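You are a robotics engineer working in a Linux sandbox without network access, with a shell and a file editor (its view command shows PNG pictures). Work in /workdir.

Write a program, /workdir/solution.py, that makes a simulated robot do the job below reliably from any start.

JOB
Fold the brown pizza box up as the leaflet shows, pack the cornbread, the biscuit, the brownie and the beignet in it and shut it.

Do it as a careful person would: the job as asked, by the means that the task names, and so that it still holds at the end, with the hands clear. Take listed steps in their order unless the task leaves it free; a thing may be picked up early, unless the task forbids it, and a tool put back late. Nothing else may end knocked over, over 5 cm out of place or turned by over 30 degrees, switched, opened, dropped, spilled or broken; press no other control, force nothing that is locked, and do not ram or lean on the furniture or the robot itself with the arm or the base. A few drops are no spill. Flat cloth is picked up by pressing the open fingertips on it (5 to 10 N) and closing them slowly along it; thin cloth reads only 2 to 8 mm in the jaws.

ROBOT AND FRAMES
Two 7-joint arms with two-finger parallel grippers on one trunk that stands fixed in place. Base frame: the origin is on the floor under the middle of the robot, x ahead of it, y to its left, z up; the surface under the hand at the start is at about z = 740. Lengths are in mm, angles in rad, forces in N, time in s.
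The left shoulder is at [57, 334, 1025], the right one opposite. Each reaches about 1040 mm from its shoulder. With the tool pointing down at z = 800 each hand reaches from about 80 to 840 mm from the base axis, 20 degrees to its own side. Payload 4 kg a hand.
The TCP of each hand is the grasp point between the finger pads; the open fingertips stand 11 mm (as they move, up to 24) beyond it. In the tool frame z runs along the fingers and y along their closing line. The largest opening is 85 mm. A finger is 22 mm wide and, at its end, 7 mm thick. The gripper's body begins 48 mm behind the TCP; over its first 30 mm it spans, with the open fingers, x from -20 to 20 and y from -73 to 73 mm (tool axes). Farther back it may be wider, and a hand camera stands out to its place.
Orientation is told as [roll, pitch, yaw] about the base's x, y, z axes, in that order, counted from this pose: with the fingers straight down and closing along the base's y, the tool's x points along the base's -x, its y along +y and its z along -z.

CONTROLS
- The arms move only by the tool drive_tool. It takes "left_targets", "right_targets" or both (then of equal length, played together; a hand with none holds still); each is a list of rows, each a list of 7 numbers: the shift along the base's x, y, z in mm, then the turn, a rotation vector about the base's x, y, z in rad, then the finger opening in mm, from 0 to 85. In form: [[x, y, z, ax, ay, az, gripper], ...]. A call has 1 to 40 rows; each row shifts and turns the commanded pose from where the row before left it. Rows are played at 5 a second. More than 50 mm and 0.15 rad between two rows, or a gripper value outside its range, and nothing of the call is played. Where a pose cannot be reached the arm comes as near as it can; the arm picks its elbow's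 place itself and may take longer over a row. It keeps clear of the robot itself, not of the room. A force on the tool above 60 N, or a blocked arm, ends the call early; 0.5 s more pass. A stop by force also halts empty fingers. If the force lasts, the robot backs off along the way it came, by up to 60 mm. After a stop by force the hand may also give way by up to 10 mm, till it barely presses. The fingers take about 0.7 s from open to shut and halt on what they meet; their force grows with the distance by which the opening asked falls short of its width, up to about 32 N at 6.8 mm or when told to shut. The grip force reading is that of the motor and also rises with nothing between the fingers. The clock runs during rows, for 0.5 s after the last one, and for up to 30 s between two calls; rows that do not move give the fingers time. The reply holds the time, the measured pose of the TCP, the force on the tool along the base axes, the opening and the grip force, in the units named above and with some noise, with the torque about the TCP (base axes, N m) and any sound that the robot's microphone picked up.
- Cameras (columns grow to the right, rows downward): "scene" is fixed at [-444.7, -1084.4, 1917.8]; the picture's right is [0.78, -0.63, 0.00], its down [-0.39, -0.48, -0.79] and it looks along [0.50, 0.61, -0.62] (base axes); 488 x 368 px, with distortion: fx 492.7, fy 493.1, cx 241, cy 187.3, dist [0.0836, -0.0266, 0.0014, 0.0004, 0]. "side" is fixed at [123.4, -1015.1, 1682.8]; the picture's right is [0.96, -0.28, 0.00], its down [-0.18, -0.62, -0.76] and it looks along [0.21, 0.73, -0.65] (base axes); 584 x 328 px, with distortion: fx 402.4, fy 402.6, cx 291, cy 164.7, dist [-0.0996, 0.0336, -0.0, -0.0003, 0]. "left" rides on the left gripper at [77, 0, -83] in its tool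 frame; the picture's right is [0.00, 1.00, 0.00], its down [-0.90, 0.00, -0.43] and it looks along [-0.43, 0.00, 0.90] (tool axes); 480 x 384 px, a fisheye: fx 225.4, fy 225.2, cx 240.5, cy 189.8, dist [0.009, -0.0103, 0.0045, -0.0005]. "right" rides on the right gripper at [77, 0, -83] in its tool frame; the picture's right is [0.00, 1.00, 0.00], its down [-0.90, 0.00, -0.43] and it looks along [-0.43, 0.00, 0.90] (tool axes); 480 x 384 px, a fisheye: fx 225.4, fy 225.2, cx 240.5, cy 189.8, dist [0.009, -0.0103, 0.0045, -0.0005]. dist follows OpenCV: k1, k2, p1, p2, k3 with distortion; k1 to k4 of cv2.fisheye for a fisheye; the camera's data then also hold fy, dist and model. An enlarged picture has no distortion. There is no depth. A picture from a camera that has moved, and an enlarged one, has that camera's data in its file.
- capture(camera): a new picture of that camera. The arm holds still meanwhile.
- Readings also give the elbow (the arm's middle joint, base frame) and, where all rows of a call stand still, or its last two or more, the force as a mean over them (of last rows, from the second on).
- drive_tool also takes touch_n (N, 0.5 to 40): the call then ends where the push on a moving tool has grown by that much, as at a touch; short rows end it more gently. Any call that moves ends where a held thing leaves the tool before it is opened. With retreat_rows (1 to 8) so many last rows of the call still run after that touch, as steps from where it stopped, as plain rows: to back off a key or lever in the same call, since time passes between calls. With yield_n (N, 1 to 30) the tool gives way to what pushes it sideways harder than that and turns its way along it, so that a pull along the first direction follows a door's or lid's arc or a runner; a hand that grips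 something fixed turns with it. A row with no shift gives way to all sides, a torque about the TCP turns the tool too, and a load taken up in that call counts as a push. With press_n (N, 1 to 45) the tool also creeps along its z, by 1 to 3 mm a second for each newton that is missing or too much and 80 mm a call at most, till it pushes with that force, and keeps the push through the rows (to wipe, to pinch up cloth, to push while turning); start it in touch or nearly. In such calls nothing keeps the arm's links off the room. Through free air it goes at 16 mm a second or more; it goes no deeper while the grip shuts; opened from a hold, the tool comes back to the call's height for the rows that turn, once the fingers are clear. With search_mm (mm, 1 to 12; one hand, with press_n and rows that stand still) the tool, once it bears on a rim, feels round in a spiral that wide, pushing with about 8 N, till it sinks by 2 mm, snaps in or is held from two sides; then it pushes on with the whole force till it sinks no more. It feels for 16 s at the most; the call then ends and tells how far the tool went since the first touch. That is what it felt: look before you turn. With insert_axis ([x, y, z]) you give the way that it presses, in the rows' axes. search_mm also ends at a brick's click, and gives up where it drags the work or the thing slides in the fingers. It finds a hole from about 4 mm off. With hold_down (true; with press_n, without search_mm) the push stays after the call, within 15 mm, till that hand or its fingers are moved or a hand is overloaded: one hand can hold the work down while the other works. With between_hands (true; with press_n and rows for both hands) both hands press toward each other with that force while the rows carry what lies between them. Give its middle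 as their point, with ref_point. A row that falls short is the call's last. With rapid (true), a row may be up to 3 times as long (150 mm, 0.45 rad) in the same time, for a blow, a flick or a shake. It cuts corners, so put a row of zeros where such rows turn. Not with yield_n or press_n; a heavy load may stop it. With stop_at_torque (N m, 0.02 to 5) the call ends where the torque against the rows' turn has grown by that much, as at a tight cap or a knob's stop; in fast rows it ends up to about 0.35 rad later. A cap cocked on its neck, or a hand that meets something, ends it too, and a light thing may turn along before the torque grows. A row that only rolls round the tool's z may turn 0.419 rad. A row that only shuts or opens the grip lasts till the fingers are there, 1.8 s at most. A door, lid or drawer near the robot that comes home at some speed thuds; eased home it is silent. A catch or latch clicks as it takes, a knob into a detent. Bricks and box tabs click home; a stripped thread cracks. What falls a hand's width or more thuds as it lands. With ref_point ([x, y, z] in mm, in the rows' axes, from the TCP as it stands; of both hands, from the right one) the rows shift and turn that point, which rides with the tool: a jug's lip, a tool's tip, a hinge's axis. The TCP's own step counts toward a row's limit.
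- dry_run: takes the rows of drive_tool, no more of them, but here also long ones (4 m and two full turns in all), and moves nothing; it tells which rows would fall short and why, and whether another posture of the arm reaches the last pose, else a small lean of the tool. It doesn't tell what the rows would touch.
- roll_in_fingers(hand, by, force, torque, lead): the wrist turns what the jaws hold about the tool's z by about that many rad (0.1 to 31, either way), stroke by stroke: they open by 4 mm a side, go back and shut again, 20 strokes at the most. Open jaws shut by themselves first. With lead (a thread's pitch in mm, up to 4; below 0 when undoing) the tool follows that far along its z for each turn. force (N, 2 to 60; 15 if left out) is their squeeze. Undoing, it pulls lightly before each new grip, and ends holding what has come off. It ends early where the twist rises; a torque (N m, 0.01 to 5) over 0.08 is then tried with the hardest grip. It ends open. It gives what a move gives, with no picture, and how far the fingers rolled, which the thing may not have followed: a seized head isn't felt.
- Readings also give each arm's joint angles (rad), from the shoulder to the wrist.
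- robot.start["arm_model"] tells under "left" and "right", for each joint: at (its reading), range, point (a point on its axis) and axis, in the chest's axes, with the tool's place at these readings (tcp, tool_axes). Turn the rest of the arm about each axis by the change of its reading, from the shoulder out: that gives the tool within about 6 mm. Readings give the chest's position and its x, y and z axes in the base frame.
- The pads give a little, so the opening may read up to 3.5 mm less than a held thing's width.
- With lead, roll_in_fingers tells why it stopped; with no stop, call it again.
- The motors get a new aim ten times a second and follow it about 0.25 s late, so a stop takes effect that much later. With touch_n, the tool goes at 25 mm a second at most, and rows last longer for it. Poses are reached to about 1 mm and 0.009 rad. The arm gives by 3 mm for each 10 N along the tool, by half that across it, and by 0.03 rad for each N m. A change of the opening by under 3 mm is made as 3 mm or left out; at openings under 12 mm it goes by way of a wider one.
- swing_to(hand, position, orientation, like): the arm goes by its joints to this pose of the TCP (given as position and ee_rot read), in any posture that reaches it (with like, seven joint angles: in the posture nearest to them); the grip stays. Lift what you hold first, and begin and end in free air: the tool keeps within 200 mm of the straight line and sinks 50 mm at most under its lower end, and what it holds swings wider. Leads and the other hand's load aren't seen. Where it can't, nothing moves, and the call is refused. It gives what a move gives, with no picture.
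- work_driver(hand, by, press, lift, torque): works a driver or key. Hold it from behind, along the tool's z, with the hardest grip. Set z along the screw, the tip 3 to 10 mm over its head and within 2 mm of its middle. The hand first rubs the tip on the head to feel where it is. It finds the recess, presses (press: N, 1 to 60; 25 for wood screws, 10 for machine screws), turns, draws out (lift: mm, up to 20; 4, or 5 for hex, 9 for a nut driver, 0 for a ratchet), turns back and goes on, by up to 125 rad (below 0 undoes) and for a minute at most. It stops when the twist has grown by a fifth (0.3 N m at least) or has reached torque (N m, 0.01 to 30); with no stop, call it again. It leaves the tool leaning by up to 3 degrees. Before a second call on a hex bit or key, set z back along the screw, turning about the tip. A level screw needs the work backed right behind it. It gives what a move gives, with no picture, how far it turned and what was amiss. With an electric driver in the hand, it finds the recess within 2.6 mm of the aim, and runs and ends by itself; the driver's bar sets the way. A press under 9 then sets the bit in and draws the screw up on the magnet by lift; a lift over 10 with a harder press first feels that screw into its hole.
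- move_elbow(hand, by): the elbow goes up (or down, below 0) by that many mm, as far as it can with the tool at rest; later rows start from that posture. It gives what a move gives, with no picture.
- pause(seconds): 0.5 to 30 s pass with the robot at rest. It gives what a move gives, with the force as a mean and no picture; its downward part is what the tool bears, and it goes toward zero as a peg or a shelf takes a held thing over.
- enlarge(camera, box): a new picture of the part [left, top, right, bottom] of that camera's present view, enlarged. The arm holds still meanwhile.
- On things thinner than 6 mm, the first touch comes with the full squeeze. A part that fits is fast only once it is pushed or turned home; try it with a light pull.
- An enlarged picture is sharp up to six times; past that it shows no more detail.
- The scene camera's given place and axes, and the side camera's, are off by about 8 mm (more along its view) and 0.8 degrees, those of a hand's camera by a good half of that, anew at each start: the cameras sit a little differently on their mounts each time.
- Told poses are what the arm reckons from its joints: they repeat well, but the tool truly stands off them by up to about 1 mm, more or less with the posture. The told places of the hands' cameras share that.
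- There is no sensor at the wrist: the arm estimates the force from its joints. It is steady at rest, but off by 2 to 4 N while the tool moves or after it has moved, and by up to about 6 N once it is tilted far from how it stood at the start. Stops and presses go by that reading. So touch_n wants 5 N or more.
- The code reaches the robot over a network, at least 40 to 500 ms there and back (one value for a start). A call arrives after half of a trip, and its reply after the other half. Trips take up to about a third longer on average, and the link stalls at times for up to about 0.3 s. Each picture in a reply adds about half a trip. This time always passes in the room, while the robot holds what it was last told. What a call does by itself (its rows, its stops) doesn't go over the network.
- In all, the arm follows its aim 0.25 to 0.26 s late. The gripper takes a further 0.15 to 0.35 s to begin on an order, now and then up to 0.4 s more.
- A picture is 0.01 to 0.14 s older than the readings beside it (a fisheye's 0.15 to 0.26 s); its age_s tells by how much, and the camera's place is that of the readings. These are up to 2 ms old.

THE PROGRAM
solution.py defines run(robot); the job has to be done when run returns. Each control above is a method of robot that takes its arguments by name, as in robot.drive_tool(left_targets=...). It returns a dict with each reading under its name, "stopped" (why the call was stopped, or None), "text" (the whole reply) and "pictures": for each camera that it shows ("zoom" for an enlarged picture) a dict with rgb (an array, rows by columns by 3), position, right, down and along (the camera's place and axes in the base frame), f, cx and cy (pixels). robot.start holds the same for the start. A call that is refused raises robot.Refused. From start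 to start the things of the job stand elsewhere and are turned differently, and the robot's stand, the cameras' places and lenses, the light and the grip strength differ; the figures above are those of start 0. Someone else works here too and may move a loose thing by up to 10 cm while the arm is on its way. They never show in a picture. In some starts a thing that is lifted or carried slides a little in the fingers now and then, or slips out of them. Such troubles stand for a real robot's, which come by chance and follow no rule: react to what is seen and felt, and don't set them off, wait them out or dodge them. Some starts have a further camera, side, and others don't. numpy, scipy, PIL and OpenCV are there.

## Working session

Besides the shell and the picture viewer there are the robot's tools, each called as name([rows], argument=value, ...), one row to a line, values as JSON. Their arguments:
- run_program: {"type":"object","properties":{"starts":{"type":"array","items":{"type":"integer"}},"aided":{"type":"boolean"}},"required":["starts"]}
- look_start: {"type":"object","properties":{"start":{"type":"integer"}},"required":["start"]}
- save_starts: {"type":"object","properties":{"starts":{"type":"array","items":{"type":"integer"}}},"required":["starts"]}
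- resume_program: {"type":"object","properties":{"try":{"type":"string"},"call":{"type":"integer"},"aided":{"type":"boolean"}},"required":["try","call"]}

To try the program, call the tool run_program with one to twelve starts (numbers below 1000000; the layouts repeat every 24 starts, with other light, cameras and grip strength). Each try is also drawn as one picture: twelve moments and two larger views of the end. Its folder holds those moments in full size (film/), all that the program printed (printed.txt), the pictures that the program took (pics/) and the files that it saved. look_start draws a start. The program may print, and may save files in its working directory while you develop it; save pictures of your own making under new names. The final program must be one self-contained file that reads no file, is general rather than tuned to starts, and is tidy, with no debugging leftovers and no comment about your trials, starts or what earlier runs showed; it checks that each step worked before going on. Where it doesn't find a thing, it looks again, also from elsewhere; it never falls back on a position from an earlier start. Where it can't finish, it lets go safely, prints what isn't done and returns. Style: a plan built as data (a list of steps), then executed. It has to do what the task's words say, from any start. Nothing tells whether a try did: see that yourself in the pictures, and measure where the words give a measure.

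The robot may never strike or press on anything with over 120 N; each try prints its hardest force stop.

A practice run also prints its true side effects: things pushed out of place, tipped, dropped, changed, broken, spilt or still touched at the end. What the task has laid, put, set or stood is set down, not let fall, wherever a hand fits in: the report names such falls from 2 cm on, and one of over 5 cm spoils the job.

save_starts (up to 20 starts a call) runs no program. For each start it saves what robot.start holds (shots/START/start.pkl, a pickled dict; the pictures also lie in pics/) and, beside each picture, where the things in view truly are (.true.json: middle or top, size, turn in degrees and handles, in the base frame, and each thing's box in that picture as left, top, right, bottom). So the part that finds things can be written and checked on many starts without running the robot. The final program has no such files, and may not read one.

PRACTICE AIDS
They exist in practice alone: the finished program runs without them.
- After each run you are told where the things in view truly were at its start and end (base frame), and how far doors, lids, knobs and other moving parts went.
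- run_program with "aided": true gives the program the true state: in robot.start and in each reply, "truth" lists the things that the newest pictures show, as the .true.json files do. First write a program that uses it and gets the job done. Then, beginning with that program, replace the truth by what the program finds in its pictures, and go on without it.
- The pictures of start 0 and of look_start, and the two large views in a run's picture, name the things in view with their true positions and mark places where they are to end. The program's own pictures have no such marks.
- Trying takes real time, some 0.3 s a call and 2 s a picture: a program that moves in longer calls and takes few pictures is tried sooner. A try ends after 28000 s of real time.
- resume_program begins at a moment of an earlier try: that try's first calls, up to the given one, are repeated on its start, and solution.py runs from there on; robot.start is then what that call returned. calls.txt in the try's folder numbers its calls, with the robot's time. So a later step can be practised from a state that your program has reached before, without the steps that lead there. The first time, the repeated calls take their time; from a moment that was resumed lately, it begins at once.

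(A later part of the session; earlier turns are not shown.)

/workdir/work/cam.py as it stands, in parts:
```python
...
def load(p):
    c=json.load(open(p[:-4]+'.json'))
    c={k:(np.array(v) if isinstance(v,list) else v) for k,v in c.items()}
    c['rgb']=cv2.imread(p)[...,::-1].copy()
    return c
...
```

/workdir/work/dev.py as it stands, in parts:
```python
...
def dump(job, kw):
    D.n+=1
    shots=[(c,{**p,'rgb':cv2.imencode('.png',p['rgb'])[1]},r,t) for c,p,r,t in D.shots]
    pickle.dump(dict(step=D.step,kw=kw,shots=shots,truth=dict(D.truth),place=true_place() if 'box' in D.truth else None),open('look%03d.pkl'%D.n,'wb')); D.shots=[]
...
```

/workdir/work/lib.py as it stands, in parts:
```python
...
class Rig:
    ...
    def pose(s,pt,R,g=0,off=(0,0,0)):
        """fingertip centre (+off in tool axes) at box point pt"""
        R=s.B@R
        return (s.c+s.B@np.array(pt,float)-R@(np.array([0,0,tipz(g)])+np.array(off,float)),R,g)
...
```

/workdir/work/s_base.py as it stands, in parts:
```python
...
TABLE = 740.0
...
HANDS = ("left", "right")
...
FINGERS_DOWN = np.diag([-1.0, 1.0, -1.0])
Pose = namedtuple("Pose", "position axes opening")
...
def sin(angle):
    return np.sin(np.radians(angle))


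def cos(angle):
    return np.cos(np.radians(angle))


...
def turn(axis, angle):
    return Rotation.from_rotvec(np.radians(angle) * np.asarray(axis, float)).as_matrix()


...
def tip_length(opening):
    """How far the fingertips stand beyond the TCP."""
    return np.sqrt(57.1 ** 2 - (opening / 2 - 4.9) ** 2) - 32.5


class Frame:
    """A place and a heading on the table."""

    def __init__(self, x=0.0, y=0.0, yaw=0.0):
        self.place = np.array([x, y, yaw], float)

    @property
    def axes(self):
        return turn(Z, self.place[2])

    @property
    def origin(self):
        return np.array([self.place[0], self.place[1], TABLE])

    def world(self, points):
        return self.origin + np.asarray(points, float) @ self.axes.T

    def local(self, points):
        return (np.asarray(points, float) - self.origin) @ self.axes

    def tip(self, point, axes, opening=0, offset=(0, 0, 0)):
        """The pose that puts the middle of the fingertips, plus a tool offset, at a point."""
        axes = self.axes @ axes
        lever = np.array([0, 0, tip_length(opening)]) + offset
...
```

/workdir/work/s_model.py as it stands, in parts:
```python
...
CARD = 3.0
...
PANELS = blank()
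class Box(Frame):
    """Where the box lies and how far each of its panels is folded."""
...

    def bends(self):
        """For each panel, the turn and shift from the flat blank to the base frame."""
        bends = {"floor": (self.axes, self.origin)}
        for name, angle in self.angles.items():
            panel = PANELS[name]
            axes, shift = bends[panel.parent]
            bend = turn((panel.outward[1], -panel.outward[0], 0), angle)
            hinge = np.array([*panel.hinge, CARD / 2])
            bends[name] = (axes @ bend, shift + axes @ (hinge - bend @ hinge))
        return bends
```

```bash
cd /workdir; grep -v "^ t.* tra .*| *$" runs/024_start15/log.txt | cut -c1-190 | tail -n +151 | grep -v "^  ->"; grep -h "!" runs/024_start*/log.txt | cut -c1-330
```

```text
 t463 tra crease:390 l[-1,-219,98] F[-1,1,-1] w0/14 | box(373,-219,742,0,0)
LOOK 25 [ 373.4 -219.4    0.3] lE[172,60,1327] j7 -2.4 rE[129,-387,1436] j7 -1.3 
===== 9 raise the back wall t468.6 real 678
 t475 dra drag:309 l[-0,20,3] F[-2,4,12] w0/17 e[-0,-0,8] r[0,-219,2] F[0,3,20] w0/16 e[0,1,8] | box(373,-219,741,0,0)
 t477 dra drag:310 l[-6,39,3] F[3,-3,9] w0/16 e[1,-4,8] r[-4,-202,2] F[4,-7,19] w0/16 e[4,-5,8] | box(370,-205,741,0,0)
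 t478 tra drag:311 l[-8,43,91] F[0,1,-1] w0/14 r[-9,-196,90] F[2,1,-0] w0/21 | box(369,-203,741,0,0)
LOOK 26 [ 368.5 -203.1    0.1] lE[173,53,1321] j7 -2.4 rE[131,-391,1435] j7 -1.3 
LOOK 27 [ 368.5 -203.1    0.1] lE[210,121,1358] j7 -1.9 rE[129,-616,1325] j7 0.6 
 t490 pre raise_back:494 l[0,19,7] F[-1,4,12] w0/16 e[0,0,8] r[0,-326,16] F[-0,-1,1] w30/0 | box(369,-204,741,0,0)
 t492 pre raise_back:494 l[1,19,6] F[-4,9,30] w0/16 e[1,-0,19] | 
 t494  raise_back:495 r[-0,-327,17] F[0,-1,1] w3/21 | 
 t502  raise_back:496 r[0,-77,245] F[4,-3,-8] w3/21 | BW88 FW89 IW88 NW89 WT91 box(370,-208,742,0,0) flap20 lid6
 t510  raise_back:497 l[2,15,7] F[-2,3,28] w0/16 r[0,-78,245] F[4,-2,-9] w3/20 | BW89 box(370,-208,742,0,1) lid5
 t514  raise_back:498 r[-0,-227,199] F[1,3,-1] w3/21 | box(370,-208,741,0,0) flap61 lid2
 t517  raise_back:499 r[-0,-227,198] F[2,-0,2] w30/0 | box(371,-208,741,0,0) flap58 lid1
 t518 tra raise_back:501 r[0,-201,252] F[1,1,2] w30/0 l[-0,20,100] F[-1,0,-0] w0/14 | IW89 box(370,-206,741,0,0) fbe85 flap56 nbe85
LOOK 28 [ 369.7 -205.9   -0.1] lE[166,64,1333] j7 -2.4 rE[104,-475,1417] j7 0.6 
===== 10 pack the cornbread t521.8 real 766
 t525 tra find_food:743 l[-49,223,170] F[0,-0,-1] w0/13 | fwg88 lid0
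 t531 set pack:571 l[-20,240,24] F[2,3,-2] w47/2 | 
 t533 tra pack:572 l[-20,239,90] F[0,2,0] w47/2 | corn(350,34,830,0)
 t536 tra pack:573 l[36,-38,89] F[0,1,-1] w47/2 | BW36 corn(406,-244,830,0)
 t538 tra pack:574 l[36,-37,36] F[1,1,-1] w47/3 | corn(405,-243,775,1)
 t540  pack:575 l[36,-38,17] F[1,1,0] w47/2 | corn(406,-244,757,0)
 t542 set let_go:188 l[36,-38,18] F[1,1,0] w53/0 | 
LOOK 30 [ 369.7 -205.9   -0.1] lE[167,63,1332] j7 -2.4 rE[105,-476,1417] j7 0.6 
===== 11 pack the biscuit t546.2 real 804
 t556 set pack:571 l[2,322,24] F[2,-0,0] w52/6 | bisc(373,116,766,0)
 t558 tra pack:572 l[3,322,91] F[0,-0,-1] w52/6 | bisc(373,116,832,0)
 t562 tra pack:573 l[-35,-38,90] F[2,-0,-1] w52/6 | bisc(334,-243,832,1)
 t564 tra pack:574 l[-35,-38,34] F[0,-0,-3] w52/6 | bisc(334,-244,775,0)
 t565  pack:575 l[-37,-38,18] F[-0,1,-2] w52/6 | bisc(333,-244,759,0)
 t567 set let_go:188 l[-36,-38,19] F[-0,1,-2] w58/0 | bisc(333,-244,758,0)
LOOK 32 [ 369.7 -205.9   -0.1] lE[162,58,1329] j7 -2.3 rE[104,-475,1417] j7 0.6 
===== 12 pack the brownie t571.5 real 844
 t582 set pack:571 l[-102,263,24] F[1,1,1] w42/2 | brow(267,57,762,0)
 t583 tra pack:572 l[-102,263,89] F[2,-0,-0] w42/2 | brow(268,56,828,0)
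 t586 tra pack:573 l[35,34,89] F[-0,-1,-1] w42/2 | brow(405,-172,828,0)
 t588 tra pack:574 l[37,36,34] F[1,-2,-3] w42/2 | brow(407,-171,772,0)
 t590  pack:575 l[36,35,17] F[1,-1,-1] w42/2 | brow(405,-172,755,0)
 t592 set let_go:188 l[36,35,18] F[0,-1,-1] w51/0 | brow(406,-172,755,0)
LOOK 34 [ 369.7 -205.9   -0.1] lE[159,56,1329] j7 -2.3 rE[103,-474,1418] j7 0.6 
===== 13 pack the beignet t596.4 real 887
 t606 set pack:571 l[-79,345,24] F[1,-1,-1] w50/5 | beig(291,139,765,1)
 t608 tra pack:572 l[-78,344,90] F[0,1,-2] w50/5 | beig(292,138,831,1)
 t612 tra pack:573 l[-37,35,90] F[1,1,-1] w50/5 | beig(333,-172,831,1)
 t614 tra pack:574 l[-37,35,34] F[-1,1,-1] w50/4 | beig(333,-171,775,1)
 t615  pack:575 l[-36,34,17] F[-1,0,-0] w50/5 | beig(334,-172,758,1)
 t617 set let_go:188 l[-36,35,19] F[-0,0,-0] w59/0 | beig(334,-172,757,0)
LOOK 36 [ 369.7 -205.9   -0.1] lE[157,52,1326] j7 -2.3 rE[105,-476,1417] j7 0.6 
===== 14 shut the lid t621.9 real 922
LOOK 37 [ 369.7 -205.9   -0.1] lE[259,223,1380] j7 -1.2 rE[110,-500,1407] j7 0.6 
 t632 pre shut_lid:533 l[0,79,64] F[1,3,10] w0/16 e[0,-1,7] r[-1,-237,125] F[-1,1,-0] w0/21 | ffe91 flap55 nfe91
 t633 pre shut_lid:533 l[0,79,64] F[-0,6,25] w0/16 e[0,-1,14] | 
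 t636  shut_lid:534 r[-1,-110,143] F[0,-1,-0] w30/0 | BW86 lid6
 t639  shut_lid:535 r[-0,-73,86] F[-0,-0,1] w85/0 | BW90 fbe90 lid49 nbe90
 t642 tra shut_lid:536 l[0,141,79] F[0,0,0] w0/20 | beig(334,-171,757,0) bisc(333,-243,758,0) corn(406,-243,757,0) ffe90 nfe90
 t644  shut_lid:537 r[0,-58,63] F[0,1,2] w85/0 | beig(335,-169,757,0) bisc(333,-241,758,0) box(370,-203,741,0,0) brow(406,-169,755,0) corn(406,-241,757,0) lid68
 t647  shut_lid:538 l[-0,88,59] F[0,2,-1] w0/16 | bisc(334,-241,758,0) corn(406,-242,757,0) flap102 lid67
 t650  shut_lid:539 r[-0,-54,47] F[-1,-2,8] w85/0 e[-0,-0,3] | flap113 lid81
 t652 tra shut_lid:540 l[-0,141,97] F[1,-1,-1] w0/20 | corn(406,-241,757,0) flap95 lid83
 t653  shut_lid:541 r[-0,-54,34] F[0,-1,3] w85/0 | BW89 lid92
 t662  shut_lid:542 l[-0,140,97] F[1,-1,-1] w0/20 r[-0,-54,34] F[-0,-0,2] w85/0 | FW90 NW90
 t665 tra shut_lid:543 r[-0,-74,123] F[2,2,1] w85/0 | flap88 lid93
LOOK 38 [ 370.5 -203.1   -0.1] lE[152,50,1325] j7 -2.3 rE[113,-466,1419] j7 0.6 
 t321 pre roll_front:472 r[-68,89,60] F[-5,-3,31] w0/25 e[0,1,13] | BW-1 FW89 IW98 NW89 WT82 box(533,-286,742,2,1) !heard: click, click
 t562 tra pack:573 l[32,-21,90] F[0,1,1] w47/4 e[-4,18,-0] | BW36 corn(556,-199,829,1) !left hand out of reach, approached as far as the arm can: row 14 (row 14: joint 4 at its end (1 is at the shoulder); short by 18.0 mm and 0.0 rad)
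 t563 tra pack:573 l[32,-21,89] F[0,1,1] w47/3 e[-5,17,-1] |  !left hand out of reach, approached as far as the arm can: row 1 (row 1: joint 4 at its end (1 is at the shoulder); short by 17.0 mm and 0.017 rad)
 t564 tra pack:573 l[32,-23,89] F[-0,1,0] w47/3 e[-4,16,-1] | corn(556,-201,829,1) !left hand out of reach, approached as far as the arm can: row 1 (row 1: joint 4 at its end (1 is at the shoulder); short by 16.0 mm and 0.017 rad)
 t297 pre roll_front:472 r[-68,88,58] F[0,-2,37] w0/16 e[0,-1,11] | BW-1 FW89 IW93 NW89 WT88 box(376,-321,742,1,0) !heard: click, click
```

View /workdir/runs/024_start15/film.png

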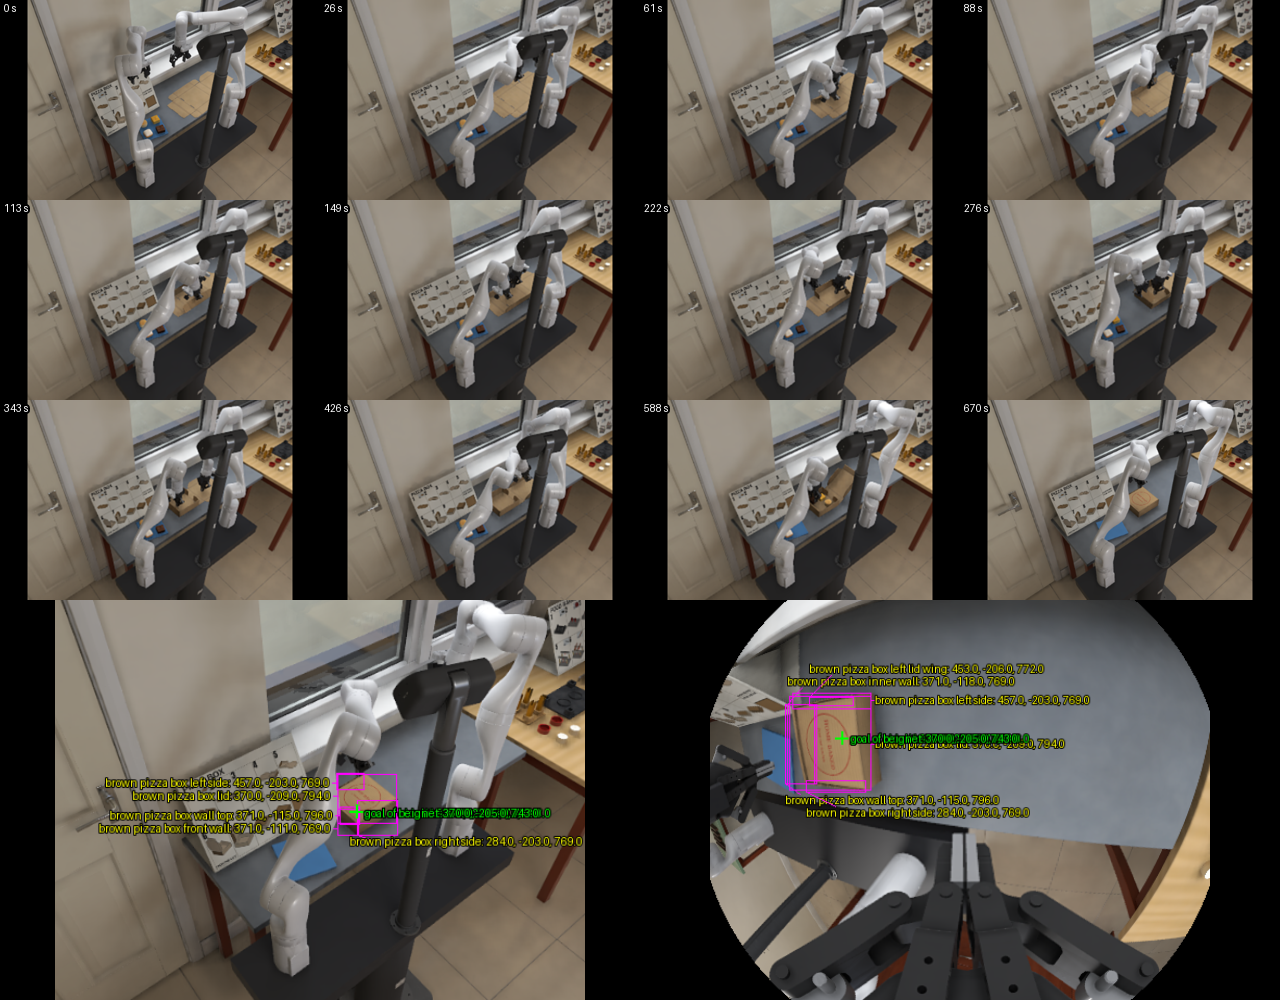

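```bash
cd /workdir
cat > work/vd.py <<'E'
import pickle,glob,cv2,numpy as np
def loadlook(f):
    d=pickle.load(open(f,'rb'))
    for c,p,r,t in d['shots']: p['rgb']=cv2.imdecode(p['rgb'],1)
    return d
def looks(run): return sorted(glob.glob(f'/workdir/runs/{run}/look*.pkl'))
def mont(ims,cols,out='/workdir/work/m.png',k=1):
    ims=[cv2.resize(i,None,fx=k,fy=k,interpolation=cv2.INTER_AREA) if k!=1 else i for i in ims]
    h=max(i.shape[0] for i in ims);w=max(i.shape[1] for i in ims)
    ims=[np.pad(i if i.ndim==3 else np.dstack([i]*3),((0,h-i.shape[0]),(0,w-i.shape[1]),(0,0))) for i in ims]
    while len(ims)%cols: ims.append(np.zeros_like(ims[0]))
    cv2.imwrite(out,np.vstack([np.hstack(ims[i:i+cols]) for i in range(0,len(ims),cols)])[...,::-1])
E
cd work; python3 - <<'E'
from vd import *
ims=[]
for n in (1,2,3,4,7,10,12,14,16,25,28,36,37,38):
    d=loadlook(looks('024_start15')[n-1])
    for c,p,r,t in d['shots'][-2:]:
        im=p['rgb'].copy(); cv2.putText(im,f'{n}{c[0]}',(3,25),0,.9,(255,255,0),2); ims.append(im)
mont(ims,6,k=.66)
E
```

```text
(no output)
```

View /workdir/work/m.png

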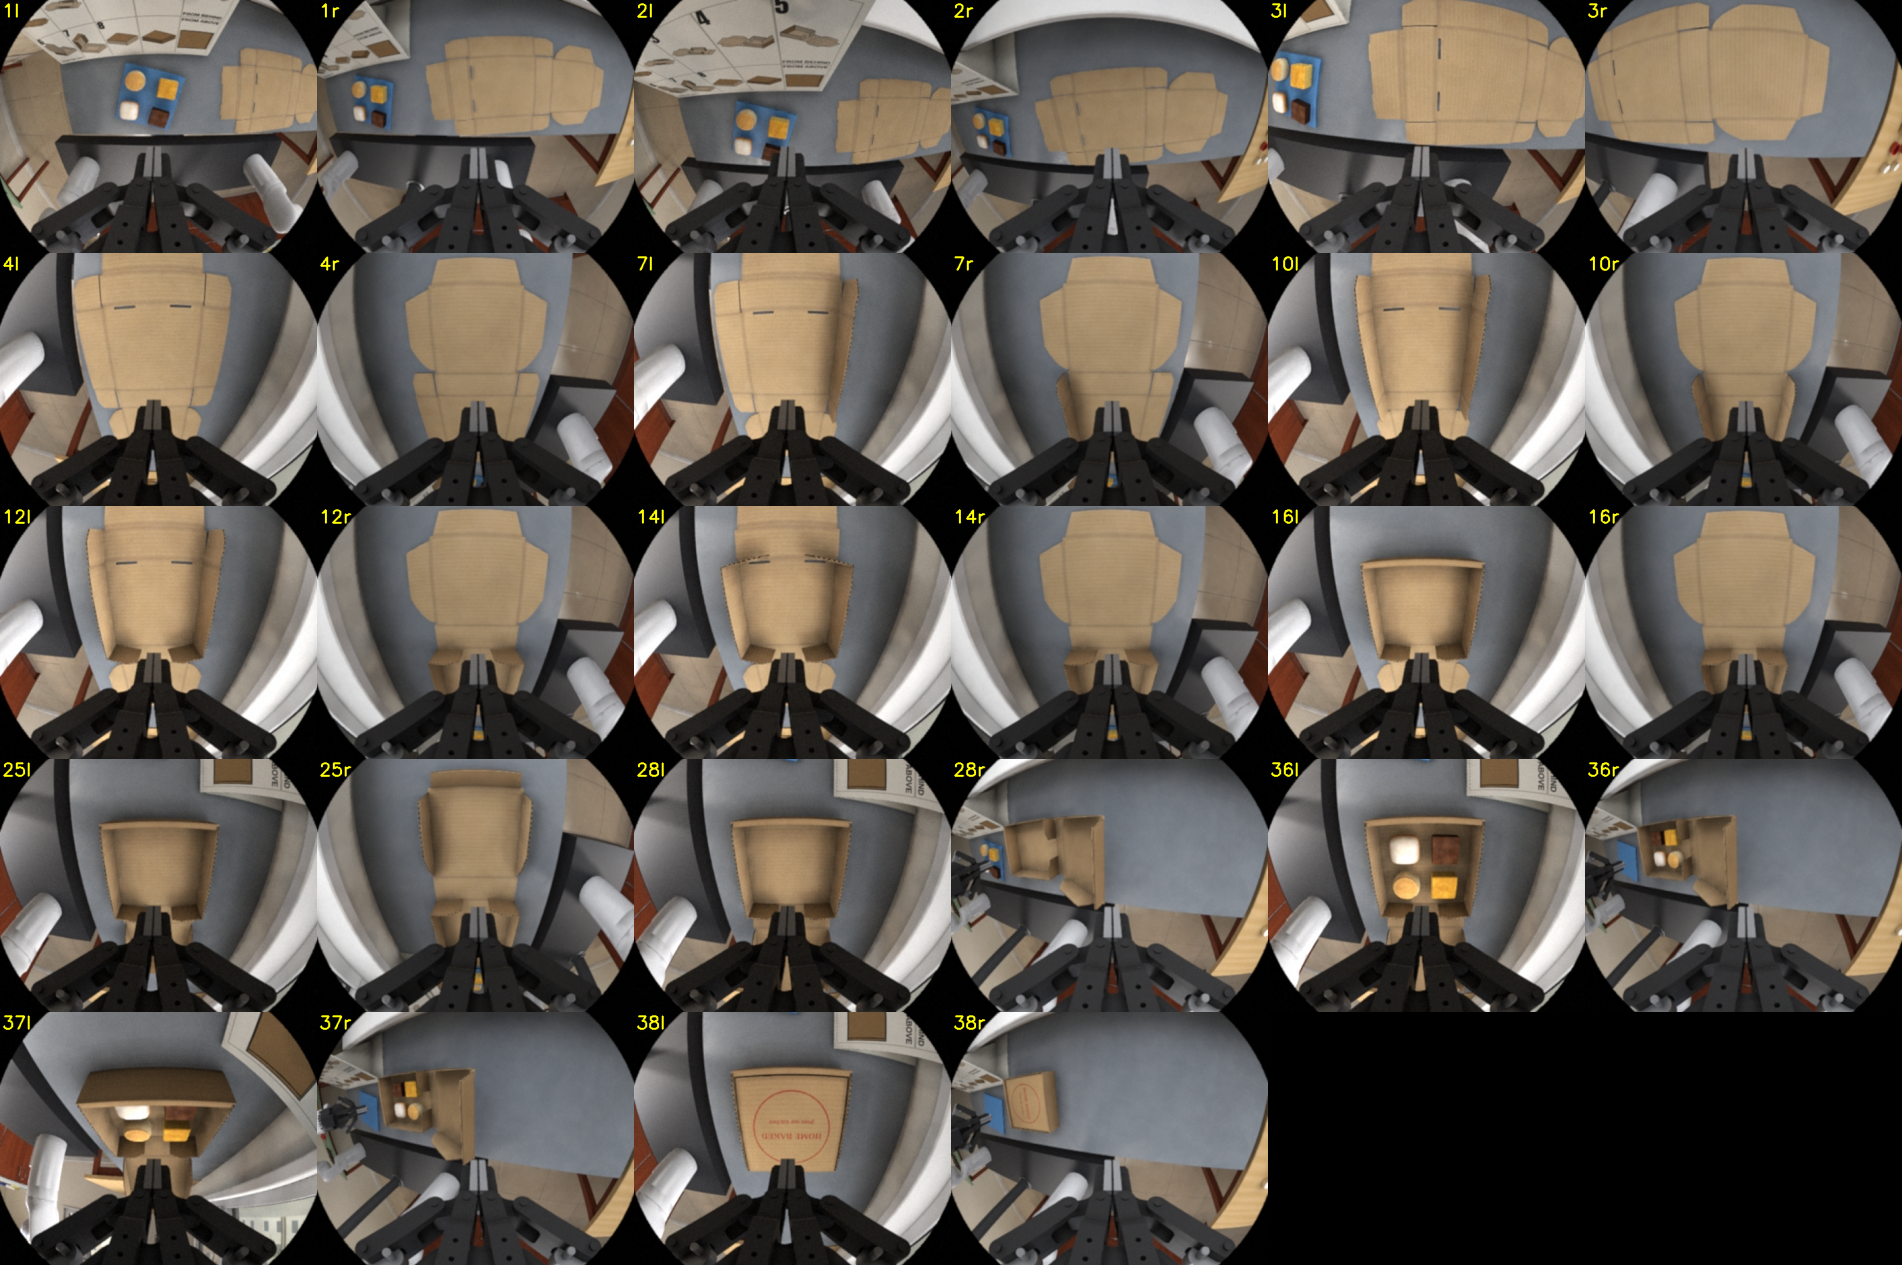

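```bash
cd /workdir/work; cat > s_vision.py <<'E'
# ---------------------------------------------------------------- seeing

def sample(image, pixels):
    pixels = np.asarray(pixels, np.float32)
    return cv2.remap(image, pixels[..., 0], pixels[..., 1], cv2.INTER_LINEAR, borderMode=cv2.BORDER_CONSTANT)


class View:
    """One picture of a hand's fisheye camera."""

    def __init__(self, picture, pose, mount):
        self.lens, self.mount = picture, mount
        self.rgb = picture["rgb"].astype(np.float32)
        rows, columns = np.indices(self.rgb.shape[:2])
        self.clear = np.hypot(rows - picture["cy"], columns - picture["cx"]) < 1.03 * picture["f"]
        tips = self.project([pose.position + pose.axes @ (11, side * pose.opening / 2, tip_length(pose.opening))
                             for side in (-1, 1)])
        for column, row in tips:
            self.clear &= rows < row + np.clip(np.abs(columns - column) - 36, -7, 36)
        self.clear[:3] = False
        smooth = cv2.GaussianBlur(self.rgb, (0, 0), 1.2)
        self.warmth = (smooth[..., 0] - smooth[..., 2]) / (smooth.sum(2) + 30)

    def project(self, points, mount=None):
        """Pixels of points in the base frame, with the camera's mounting error taken out."""
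        lens, mount = self.lens, self.mount if mount is None else mount
        axes = np.array([lens["right"], lens["down"], lens["along"]]).T
        local = ((np.asarray(points) - lens["position"]) @ axes - mount[:3]) @ turn(mount[3:], 1)
        off_axis = np.hypot(local[..., 0], local[..., 1]) + 1e-9
        angle = np.arctan2(off_axis, local[..., 2])
        scale = angle * np.polyval([*lens["dist"][::-1], 1], np.minimum(angle, 1.5) ** 2) / off_axis
        return local[..., :2] * scale[..., None] * (lens["f"], lens["fy"]) + (lens["cx"], lens["cy"])


E
cat > vl.py <<'E'
import pickle,glob,json,time
exec(open('/workdir/work/s_base.py').read()+open('/workdir/work/s_model.py').read()+open('/workdir/work/s_vision.py').read())
from vd import *
np.set_printoptions(precision=2,suppress=True,linewidth=200)
def pose_of(r,h):
    return Pose(np.array(r[h+'_position'],float),Rotation.from_euler('xyz',r[h+'_ee_rot']).as_matrix()@FINGERS_DOWN,r[h+'_gripper_width'])
def start(s):
    st=pickle.load(open(f'/workdir/shots/{s}/start.pkl','rb')); T={}
    for f in glob.glob(f'/workdir/shots/{s}/pics/*.true.json'):
        for t in json.load(open(f))['things']: T[t['name']]=t
    return st,T
E
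python3 - <<'E'
from vl import *
ims=[]
for s in range(24):
    st,T=start(s); b=T['brown pizza box']; box=Box(*b['centre'][:2],b['yaw']%360-180)
    for h in ('right','left'):
        v=View(st['pictures'][h],pose_of(st,h),np.zeros(6))
        g=np.stack(np.meshgrid(np.arange(-70,70,5),np.arange(-300,190,5),[3]),-1)[:,:,0]
        px=v.project(box.world(g)); ok=sample(v.clear.astype(np.float32),px)>.99
        g2=np.stack(np.meshgrid([-120,-110,-100,100,110,120],np.r_[165:200:5,-380:-335:5],[0]),-1)[:,:,0]
        p2=v.project(box.world(g2)); ok2=sample(v.clear.astype(np.float32),p2)>.99
        if ok.sum()>50 and ok2.sum()>10 and h=='right': print(s,h[0],'card',np.percentile(sample(v.warmth,px)[ok],[2,50,98]),'table',np.percentile(sample(v.warmth,p2)[ok2],[10,50,90]),np.median(sample(v.rgb,px)[ok],0),np.median(sample(v.rgb,p2)[ok2],0),st['pictures'][h]['f'],st['pictures'][h]['rgb'].shape)
        if s<4: ims.append((np.clip(v.warmth*600+100,0,255)*(.5+.5*v.clear)).astype(np.uint8))
for n in (2,14,28,36):
    d=loadlook(looks('024_start15')[n-1])
    for c,p,r,t in d['shots'][-2:]:
        v=View(p,pose_of(r,c),np.zeros(6)); ims.append((np.clip(v.warmth*600+100,0,255)*(.5+.5*v.clear)).astype(np.uint8))
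mont(ims,4,k=.8)
E
```

```text
0 r card [0.12 0.13 0.14] table [-0.05 -0.04 -0.03] [124.68 106.67  80.01] [79.83 86.26 92.12] 225.4 (384, 480, 3)
1 r card [0.14 0.14 0.15] table [-0.02 -0.02  0.09] [189.6  158.82 117.47] [107.94 108.7  110.91] 225.4 (384, 480, 3)
2 r card [0.12 0.13 0.13] table [-0.04 -0.03 -0.03] [174.6  152.78 115.34] [109.66 118.   121.88] 225.4 (384, 480, 3)
3 r card [0.16 0.17 0.17] table [-0.    0.    0.01] [165.59 132.43  94.79] [67.53 65.38 66.25] 225.4 (384, 480, 3)
4 r card [0.14 0.15 0.15] table [-0.02 -0.02 -0.01] [213.4  175.2  132.86] [142.73 144.18 151.76] 225.4 (384, 480, 3)
5 r card [0.07 0.09 0.09] table [-0.08 -0.07 -0.06] [119.38 107.34  89.55] [63.63 69.21 78.09] 225.4 (384, 480, 3)
6 r card [0.1  0.11 0.12] table [-0.06 -0.05 -0.03] [138.64 119.62  95.08] [ 88.56  94.17 101.27] 225.4 (384, 480, 3)
7 r card [0.13 0.14 0.15] table [-0.02 -0.02  0.01] [159.   132.82  99.56] [ 98.09  99.84 102.87] 225.4 (384, 480, 3)
8 r card [0.11 0.12 0.13] table [-0.04 -0.04 -0.04] [134.53 116.2   88.59] [71.13 76.85 82.22] 225.4 (384, 480, 3)
9 r card [0.1  0.11 0.12] table [-0.05 -0.05  0.06] [162.3  143.73 111.7 ] [100.   101.17 105.98] 225.4 (384, 480, 3)
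10 r card [0.15 0.16 0.17] table [-0.    0.    0.01] [162.   135.57  92.88] [95.53 98.25 94.24] 225.4 (384, 480, 3)
11 r card [0.16 0.17 0.18] table [0.01 0.02 0.04] [172.44 138.68  96.19] [117.79 115.71 112.26] 225.4 (384, 480, 3)
12 r card [0.1  0.11 0.13] table [-0.05 -0.03  0.1 ] [159.88 138.55 110.14] [107.52  95.81  92.76] 225.4 (384, 480, 3)
13 r card [0.1  0.11 0.12] table [-0.06 -0.05 -0.05] [179.55 157.89 125.49] [109.23 118.77 131.12] 225.4 (384, 480, 3)
14 r card [0.14 0.15 0.16] table [-0.01 -0.01  0.04] [200.51 165.72 122.91] [125.62 118.65 117.58] 225.4 (384, 480, 3)
15 r card [0.12 0.13 0.14] table [-0.03 -0.03 -0.02] [168.2  143.08 108.89] [105.28 110.05 116.07] 225.4 (384, 480, 3)
16 r card [0.12 0.13 0.13] table [-0.04 -0.04 -0.04] [174.81 148.35 115.52] [104.44 109.92 118.68] 225.4 (384, 480, 3)
17 r card [0.09 0.1  0.1 ] table [-0.07 -0.06  0.06] [167.5  152.39 122.27] [101.6  112.15 124.19] 225.4 (384, 480, 3)
18 r card [0.04 0.07 0.09] table [-0.08 -0.08 -0.06] [254.   249.99 205.36] [159.1 185.7 205.3] 225.4 (384, 480, 3)
19 r card [0.14 0.15 0.16] table [-0.01 -0.01 -0.01] [204.32 170.73 123.81] [140.43 143.53 144.28] 225.4 (384, 480, 3)
20 r card [0.16 0.16 0.17] table [0.01 0.01 0.01] [184.2  150.97 106.42] [122.03 122.52 119.42] 225.4 (384, 480, 3)
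21 r card [0.12 0.13 0.13] table [-0.04 -0.04 -0.03] [163.05 138.42 106.87] [109.18 115.17 123.3 ] 225.4 (384, 480, 3)
22 r card [0.1  0.11 0.11] table [-0.06 -0.05 -0.04] [149.16 130.28 105.  ] [75.43 82.07 90.49] 225.4 (384, 480, 3)
23 r card [0.08 0.09 0.1 ] table [-0.08 -0.08 -0.07] [161.63 146.99 120.86] [ 95.29 107.8  122.45] 225.4 (384, 480, 3)Traceback (most recent call last):
  File "<stdin>", line 16, in <module>
  File "/workdir/work/vl.py", line 6, in pose_of
    return Pose(np.array(r[h+'_position'],float),Rotation.from_euler('xyz',r[h+'_ee_rot']).as_matrix()@FINGERS_DOWN,r[h+'_gripper_width'])
                         ~^^^^^^^^^^^^^^^
KeyError: 'left_position'
```

View /workdir/work/m.png

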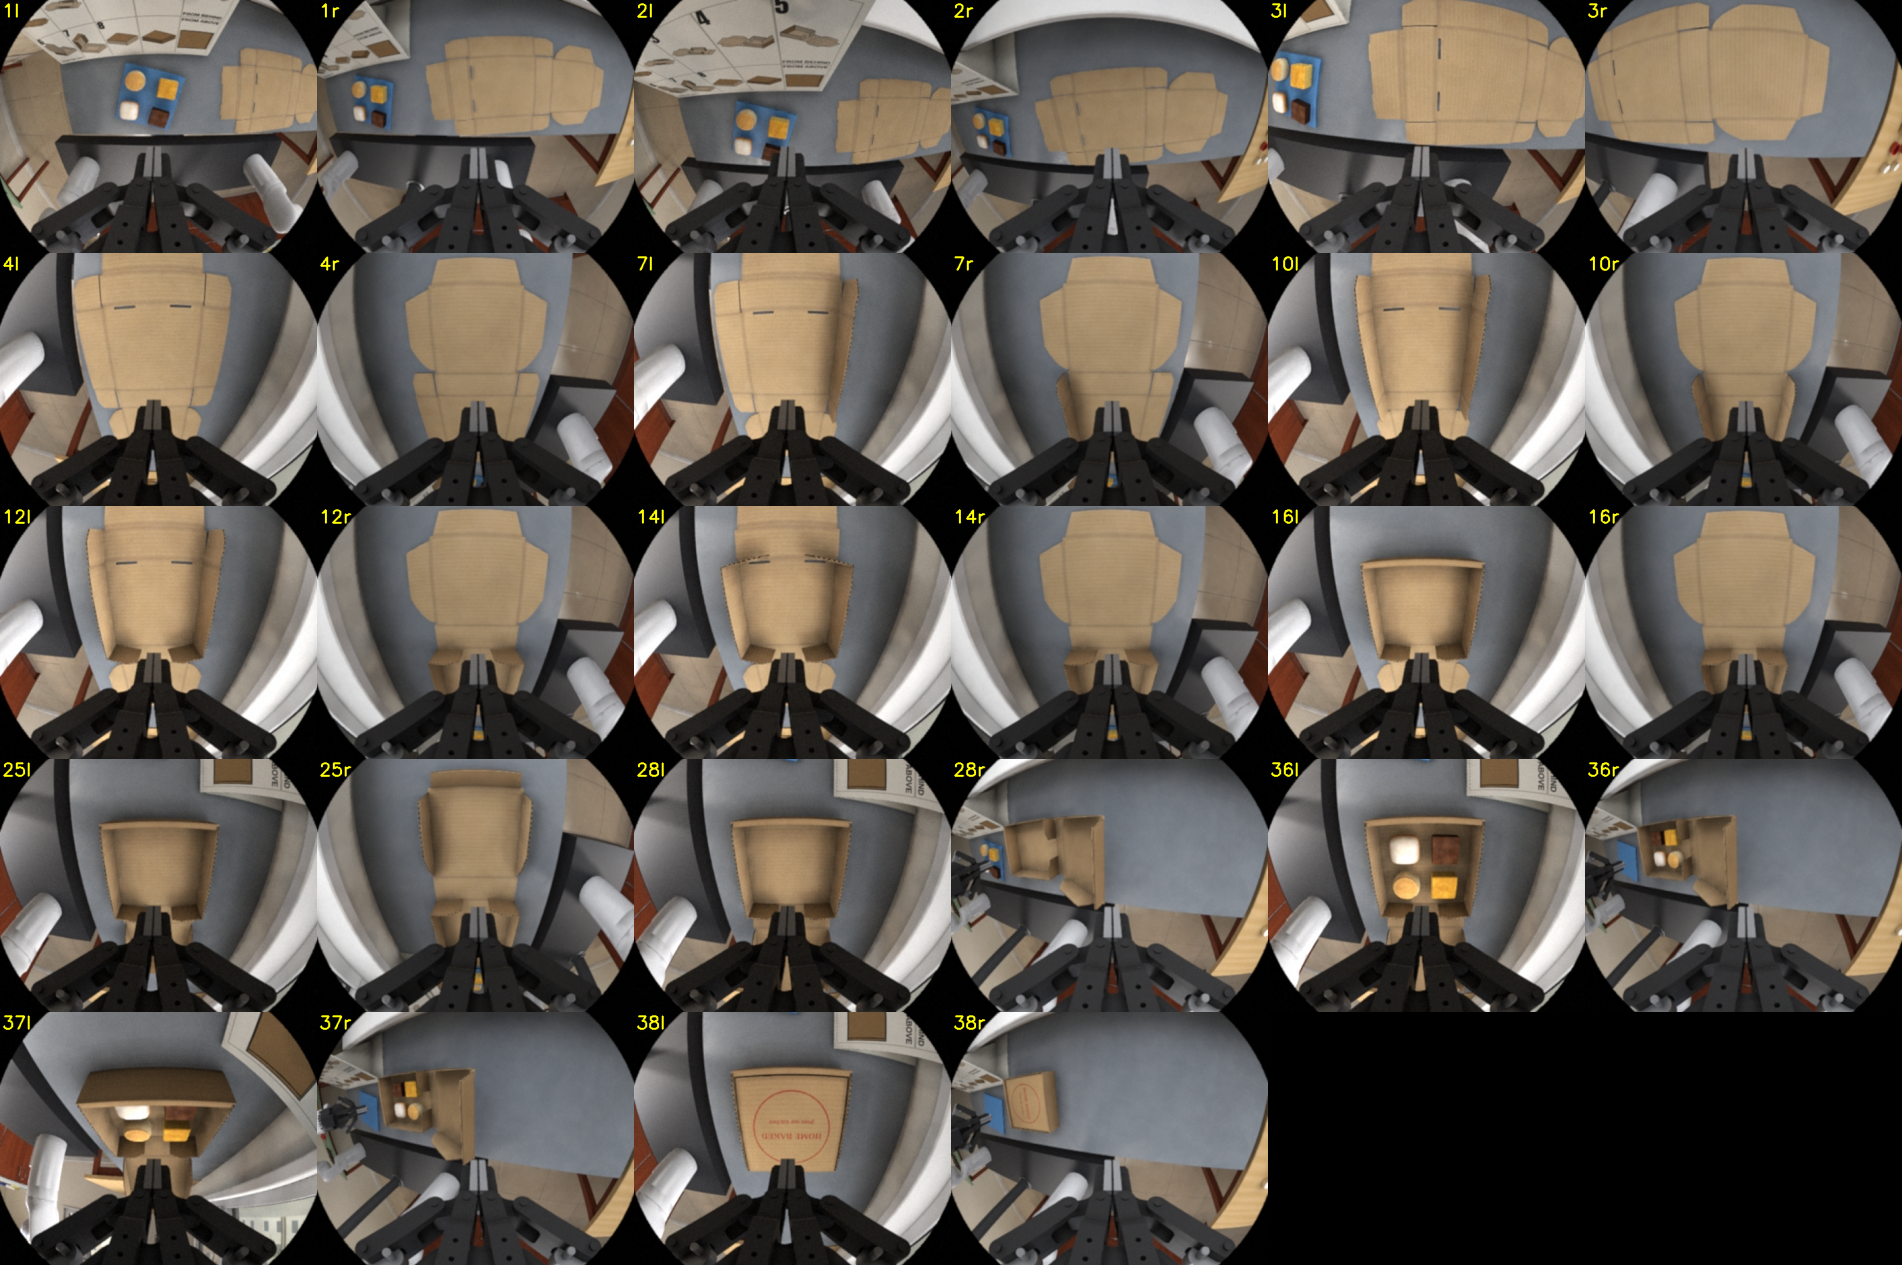

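```bash
cd /workdir/work; cat > s_vision.py <<'E'
# ---------------------------------------------------------------- seeing

def sample(image, pixels):
    pixels = np.asarray(pixels, np.float32)
    flat = pixels.reshape(-1, pixels.shape[-2], 2)
    return cv2.remap(image, flat, None, cv2.INTER_LINEAR).reshape(pixels.shape[:-1] + image.shape[2:])


class View:
    """One picture of a hand's fisheye camera. `mount` is how far that sits off its told pose."""

    def __init__(self, hand, picture, pose, mount):
        self.hand, self.lens, self.mount = hand, picture, mount
        self.told_axes = np.array([picture["right"], picture["down"], picture["along"]]).T
        self.rgb = cv2.GaussianBlur(picture["rgb"].astype(np.float32), (0, 0), 0.8)
        self.warmth = (self.rgb[..., 0] - self.rgb[..., 2]) / (self.rgb.sum(2) + 30)
        rows, columns = np.indices(self.warmth.shape)
        self.offsets = np.dstack([(columns - picture["cx"]) / picture["f"], (rows - picture["cy"]) / picture["fy"]])
        clear = np.linalg.norm(self.offsets, axis=2) < 1.03
        for column, row in self.project([pose.position + pose.axes @ (11, y, tip_length(pose.opening))
                                         for y in (-pose.opening / 2, pose.opening / 2)]):
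            clear &= rows < row + np.clip(np.abs(columns - column) - 36, -8, 30)
        self.clear = clear.astype(np.float32)

    def distort(self, angle):
        return angle * np.polyval([*self.lens["dist"][::-1], 1], np.minimum(angle, 1.5) ** 2)

    def project(self, points, mount=None):
        lens, mount = self.lens, self.mount if mount is None else mount
        local = ((np.asarray(points) - lens["position"]) @ self.told_axes - mount[:3]) @ turn(mount[3:], 1)
        off_axis = np.hypot(local[..., 0], local[..., 1]) + 1e-9
        scale = self.distort(np.arctan2(off_axis, local[..., 2])) / off_axis
        return local[..., :2] * scale[..., None] * (lens["f"], lens["fy"]) + (lens["cx"], lens["cy"])

    def ground(self, height=0):
        """Where the ray of each pixel meets the level this high above the table."""
        radius = np.linalg.norm(self.offsets, axis=2) + 1e-9
        angles = np.linspace(0, 1.5, 60)
        angle = np.interp(radius, self.distort(angles), angles)
        rays = np.dstack([self.offsets * (np.sin(angle) / radius)[..., None], np.cos(angle)])
        rays = rays @ (self.told_axes @ turn(self.mount[3:], 1)).T
        eye = self.lens["position"] + self.told_axes @ self.mount[:3]
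        return eye[:2] + rays[..., :2] * ((eye[2] - TABLE - height) / np.maximum(-rays[..., 2:], 0.05))

    def cover(self, solids):
        """The pixels that solids hide. Each is a stack of rings: (layers, points, 3)."""
        mask = np.zeros(self.warmth.shape, np.uint8)
        ends = np.cumsum([solid.shape[1] for solid in solids])[:-1]
        pixels = (np.clip(self.project(np.hstack(solids)), -2000, 2000) * 8).astype(np.int32)
        for rings in np.split(pixels, ends, axis=1):
            for ring in rings:
                cv2.fillPoly(mask, [np.ascontiguousarray(ring)], 1, shift=3)
        return mask

    def silhouette(self, solids):
        """Ring points on the visible outline of solids: their indices and outward normals."""
        covered = self.cover(solids).astype(np.float32)
        rings = [self.project(solid) for solid in solids]
        ahead, behind = (np.hstack([np.roll(ring, k, 1) - ring for ring in rings]).mean(0) * -k for k in (-1, 1))
        lengths = np.linalg.norm(ahead, axis=1) * np.linalg.norm(behind, axis=1)
        straight = np.flatnonzero((lengths > 0.5) & ((ahead * behind).sum(1) > 0.9 * lengths))
        normals = (ahead + behind)[straight] @ [[0, 1], [-1, 0]]
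        normals /= np.linalg.norm(normals, axis=1, keepdims=True)
        points, normals = np.r_[straight, straight], np.r_[normals, -normals]
        pixels = np.hstack(rings)
        layers = (pixels[:, points] * normals).sum(2).argmax(0)
        probes = pixels[layers, points][:, None] + normals[:, None] * np.array([-3, 2.5, 5])[:, None]
        inside = sample(covered, probes) > 0.5
        keep = inside[:, 0] & ~inside[:, 1:].any(1) & (sample(self.clear, probes) > 0.99).all(1)
        return layers[keep], points[keep], normals[keep]

    def edges(self, image, pixels, normals, reach):
        """How far along each normal the image steps down most, and by how much."""
        steps = np.arange(-reach - 2.5, reach + 2.6, 0.5)
        line = pixels[:, None] + normals[:, None] * steps[:, None]
        profile = np.mean([sample(image, line + normals[:, None, ::-1] * (k, -k)) for k in (-1.5, 0, 1.5)], 0)
        drop = cv2.filter2D(profile, -1, np.array([[1, 2, 2, 1, 0, -1, -2, -2, -1]]) / 6)
        best = drop[:, 5:-5].argmax(1) + 5
        before, top, after = (drop[np.arange(len(drop)), best + k] for k in (-1, 0, 1))
        return steps[best] + np.clip(0.25 * (after - before) / np.maximum(2 * top - before - after, 1e-6), -0.5, 0.5), top


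def climb(score, state, steps, rounds):
    """Pattern search: move along one axis at a time while the score grows, then halve the steps."""
    best, steps = score(state), np.array(steps, float)
    for _ in range(rounds):
        moves = [np.eye(len(state))[i] * steps[i] * sign for i in np.flatnonzero(steps) for sign in (1, -1)]
        for _ in range(12):
            scores = [score(state + move) for move in moves]
            if max(scores) <= best:
                break
            best, state = max(scores), state + moves[int(np.argmax(scores))]
        steps /= 2
    return state


def fit_outline(shape, state, spread, views, images, least_step, reaches=(8, 5, 3, 2, 2)):
    """Fit the outline of shape(state) to the steps in the views' images.

    `spread` tells how far each number of the state may be off. With twelve more numbers in
    it, the mounts of both cameras are fitted too. Returns the state and the share of the
    outline that lies on an edge."""
    size, spread = len(state), np.asarray(spread, float)
    mounts = {view.hand: view.mount for view in views}
    values = np.concatenate([state, *[mounts.get(hand, np.zeros(6)) for hand in HANDS]])
    prior, free, share = values.copy(), np.flatnonzero(spread), 0.0

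    def pixels(values, picks):
        points = np.hstack(shape(values[:size]))
        return [view.project(points[layer, index], values[size + 6 * HANDS.index(view.hand):][:6])
                for view, (layer, index, _) in picks]

    for reach in reaches:
        solids = shape(values[:size])
        picks = [(view, view.silhouette(solids)) for view in views]
        picks = [(view, pick) for view, pick in picks if len(pick[0])]
        if sum(len(pick[0]) for _, pick in picks) < 15:
            return state, 0.0
        now = pixels(values, picks)
        misses, drops = np.hstack([view.edges(images[view], at, pick[2], reach) for at, (view, pick) in zip(now, picks)])
        now, normals = np.vstack(now), np.vstack([pick[2] for _, pick in picks])
        slopes = np.array([((np.vstack(pixels(values + np.eye(len(values))[i] * 0.05, picks)) - now) * normals).sum(1)
                           for i in free]).T / 0.05
        change, stiffness = np.zeros(len(free)), 4 / spread[free] ** 2
        for _ in range(6):
            left_over = misses - slopes @ change
            weights = (drops > least_step) / (1 + (left_over / (0.3 * reach)) ** 2) ** 2
            weighted = slopes.T * weights
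            change = np.linalg.solve(weighted @ slopes + np.diag(stiffness),
                                     weighted @ misses + stiffness * (prior - values)[free])
        values[free] += change
        share = np.mean((drops > least_step) & (np.abs(left_over) < 1.5))
        for hand, mount in mounts.items():
            mount[:] = values[size + 6 * HANDS.index(hand):][:6]
    return values[:size], share


def ring(outline, spacing=5):
    corners = np.array(outline, float)
    return np.vstack([np.linspace(a, b, int(np.linalg.norm(b - a) / spacing) + 1, endpoint=False)
                      for a, b in zip(corners, np.roll(corners, -1, 0))])


def stack(rings, heights):
    return np.array([np.c_[points, np.full(len(points), z)] for points, z in zip(rings, heights)])


FLAT_SOLIDS = {name: stack([ring(panel.outline)] * 3, (0, CARD / 2, CARD)) for name, panel in PANELS.items()}


def box_shape(state):
    box = Box()
    box.state = state
    return [FLAT_SOLIDS[name] @ axes.T + shift for name, (axes, shift) in box.bends().items()]


E
python3 - <<'E'
s=open('s_model.py').read()
s=s.replace('''    def bends(self):''','''    @property
    def state(self):
        return np.array([*self.place, *self.angles.values()])

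    @state.setter
    def state(self, state):
        self.place = np.array(state[:3])
        self.angles = dict(zip(self.angles, state[3:]))

    def bends(self):''')
open('s_model.py','w').write(s)
E
cat >> vl.py <<'E'
def cam_pose(p,w=0):
    C=np.array([p['right'],p['down'],p['along']]).T; T=np.array([[0,1,0],[-.9036,0,-.4284],[-.4284,0,.9036]]).T
    R=C@T.T; return Pose(p['position']-R@[77,0,-83],R,w)
def views_of(d,mounts): return [View(c,p,cam_pose(p,r.get(c+'_gripper_width',0)),mounts[c]) for c,p,r,t in d['shots']]
def true_box(d):
    b=Box(*d['place']); T=dict(d['truth'])
    for n in b.angles:
        if n in T: b.angles[n]=T[n]['now']
    return b
def draw(v,solids,k=2,img=None):
    im=cv2.resize(v.lens['rgb'] if img is None else img,None,fx=k,fy=k,interpolation=cv2.INTER_CUBIC)
    l,i,n=v.silhouette(solids)
    for p in v.project(np.hstack(solids)[l,i]): cv2.circle(im,tuple(np.round(((p+.5)*k-.5)*8).astype(int)),8,(255,0,0),-1,shift=3)
    return im
E
cat > v1.py <<'E'
from vl import *
for run in ('024_start15','024_start11','024_start8','024_start9'):
    mounts={h:np.zeros(6) for h in HANDS}; L=[loadlook(f) for f in looks(run)[:4]]
    V=[v for d in L for v in views_of(d,mounts)]; b=true_box(L[0]); t=time.time()
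    st,sh=fit_outline(box_shape,b.state,np.r_[20,20,5,np.zeros(14),[5,5,5,.5,.5,.5]*2],V,{v:v.warmth for v in V},.04,(12,8,5,3,2,2))
    print(run,st[:3],b.place,sh,mounts,time.time()-t)
    for v in V:
        s2,sh=fit_outline(box_shape,st,np.r_[20,20,5],[v],{v:v.warmth},.04); print('  ',v.hand[0],s2[:3]-st[:3],round(sh,2),end='')
    print()
    pickle.dump(mounts,open(f'/tmp/mount_{run}.pkl','wb'))
    if run=='024_start15': mont([draw(v,box_shape(st))[:540] for v in V[4:]],2)
E
python3 v1.py
```

```text
024_start15 [ 354.25 -335.17    4.6 ] [ 353.4  -334.4     4.81] 0.9827387802071347 {'left': array([ 4.86, -2.64,  4.52,  0.13, -0.09,  0.08]), 'right': array([-1.13, -2.34,  5.29,  0.2 , -0.15,  0.13])} 0.24702143669128418
   l [ 0.24  0.89 -0.12] 0.94   r [-0.31  0.28  0.11] 1.0   l [0.5  1.12 0.05] 1.0   r [-0.23  0.28  0.11] 1.0   l [-1.   -0.19  0.21] 0.96   r [ 0.07 -0.44  0.  ] 0.97   l [ 0.28 -0.04  0.18] 0.99   r [-0.18 -0.32  0.06] 1.0
024_start11 [ 538.3  -241.33   13.56] [ 538.   -240.86   13.76] 0.9958448753462604 {'left': array([-1.78, -0.25,  7.93,  0.08, -0.21,  0.39]), 'right': array([ 3.49, -3.65, 11.16, -0.01,  0.04, -0.28])} 0.22719550132751465
   l [-0.5   0.15  0.02] 1.0   r [-0.63  0.22  0.02] 1.0   l [ 0.42  0.28 -0.09] 1.0   r [ 0.06 -0.08 -0.02] 1.0   l [ 0.7  -0.43 -0.15] 0.95   r [0.06 0.14 0.18] 1.0   l [ 0.06 -0.17 -0.04] 1.0   r [-0.35 -1.12  0.2 ] 0.99
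024_start8 [ 494.82 -123.8    -9.65] [ 494.57 -123.12   -9.65] 0.9894150417827298 {'left': array([ 7.06,  0.18,  2.83, -0.01, -0.06,  0.33]), 'right': array([-1.69,  0.87,  7.02, -0.06, -0.2 ,  0.62])} 0.24577713012695312
   l [-0.38  0.53  0.04] 1.0   r [-0.5   0.34  0.02] 1.0   l [0.18 0.24 0.09] 1.0   r [ 0.08 -0.09  0.04] 1.0   l [ 0.17 -0.2  -0.08] 0.99   r [-0.11 -0.21  0.01] 1.0   l [0.63 2.43 0.04] 0.99   r [-0.01 -0.45 -0.01] 1.0
024_start9 [ 463.9  -233.92  -25.13] [ 463.   -234.    -25.27] 0.718381112984823 {'left': array([-2.29,  1.59, -1.17, -0.11,  0.14, -0.21]), 'right': array([-3.94, -0.3 ,  9.3 ,  0.17, -0.09, -0.32])} 0.24532222747802734
   l [-0.92  0.59  0.05] 0.6   r [-1.18  0.48  0.18] 0.72   l [-0.05  0.42  0.07] 0.76   r [ 0.28 -0.07  0.02] 0.89   l [-0.13 -0.21  0.02] 0.59   r [-0.23 -0.22 -0.03] 0.72   l [ 0.27  0.09 -0.22] 0.9   r [-1.28 -2.86  0.02] 0.7
```

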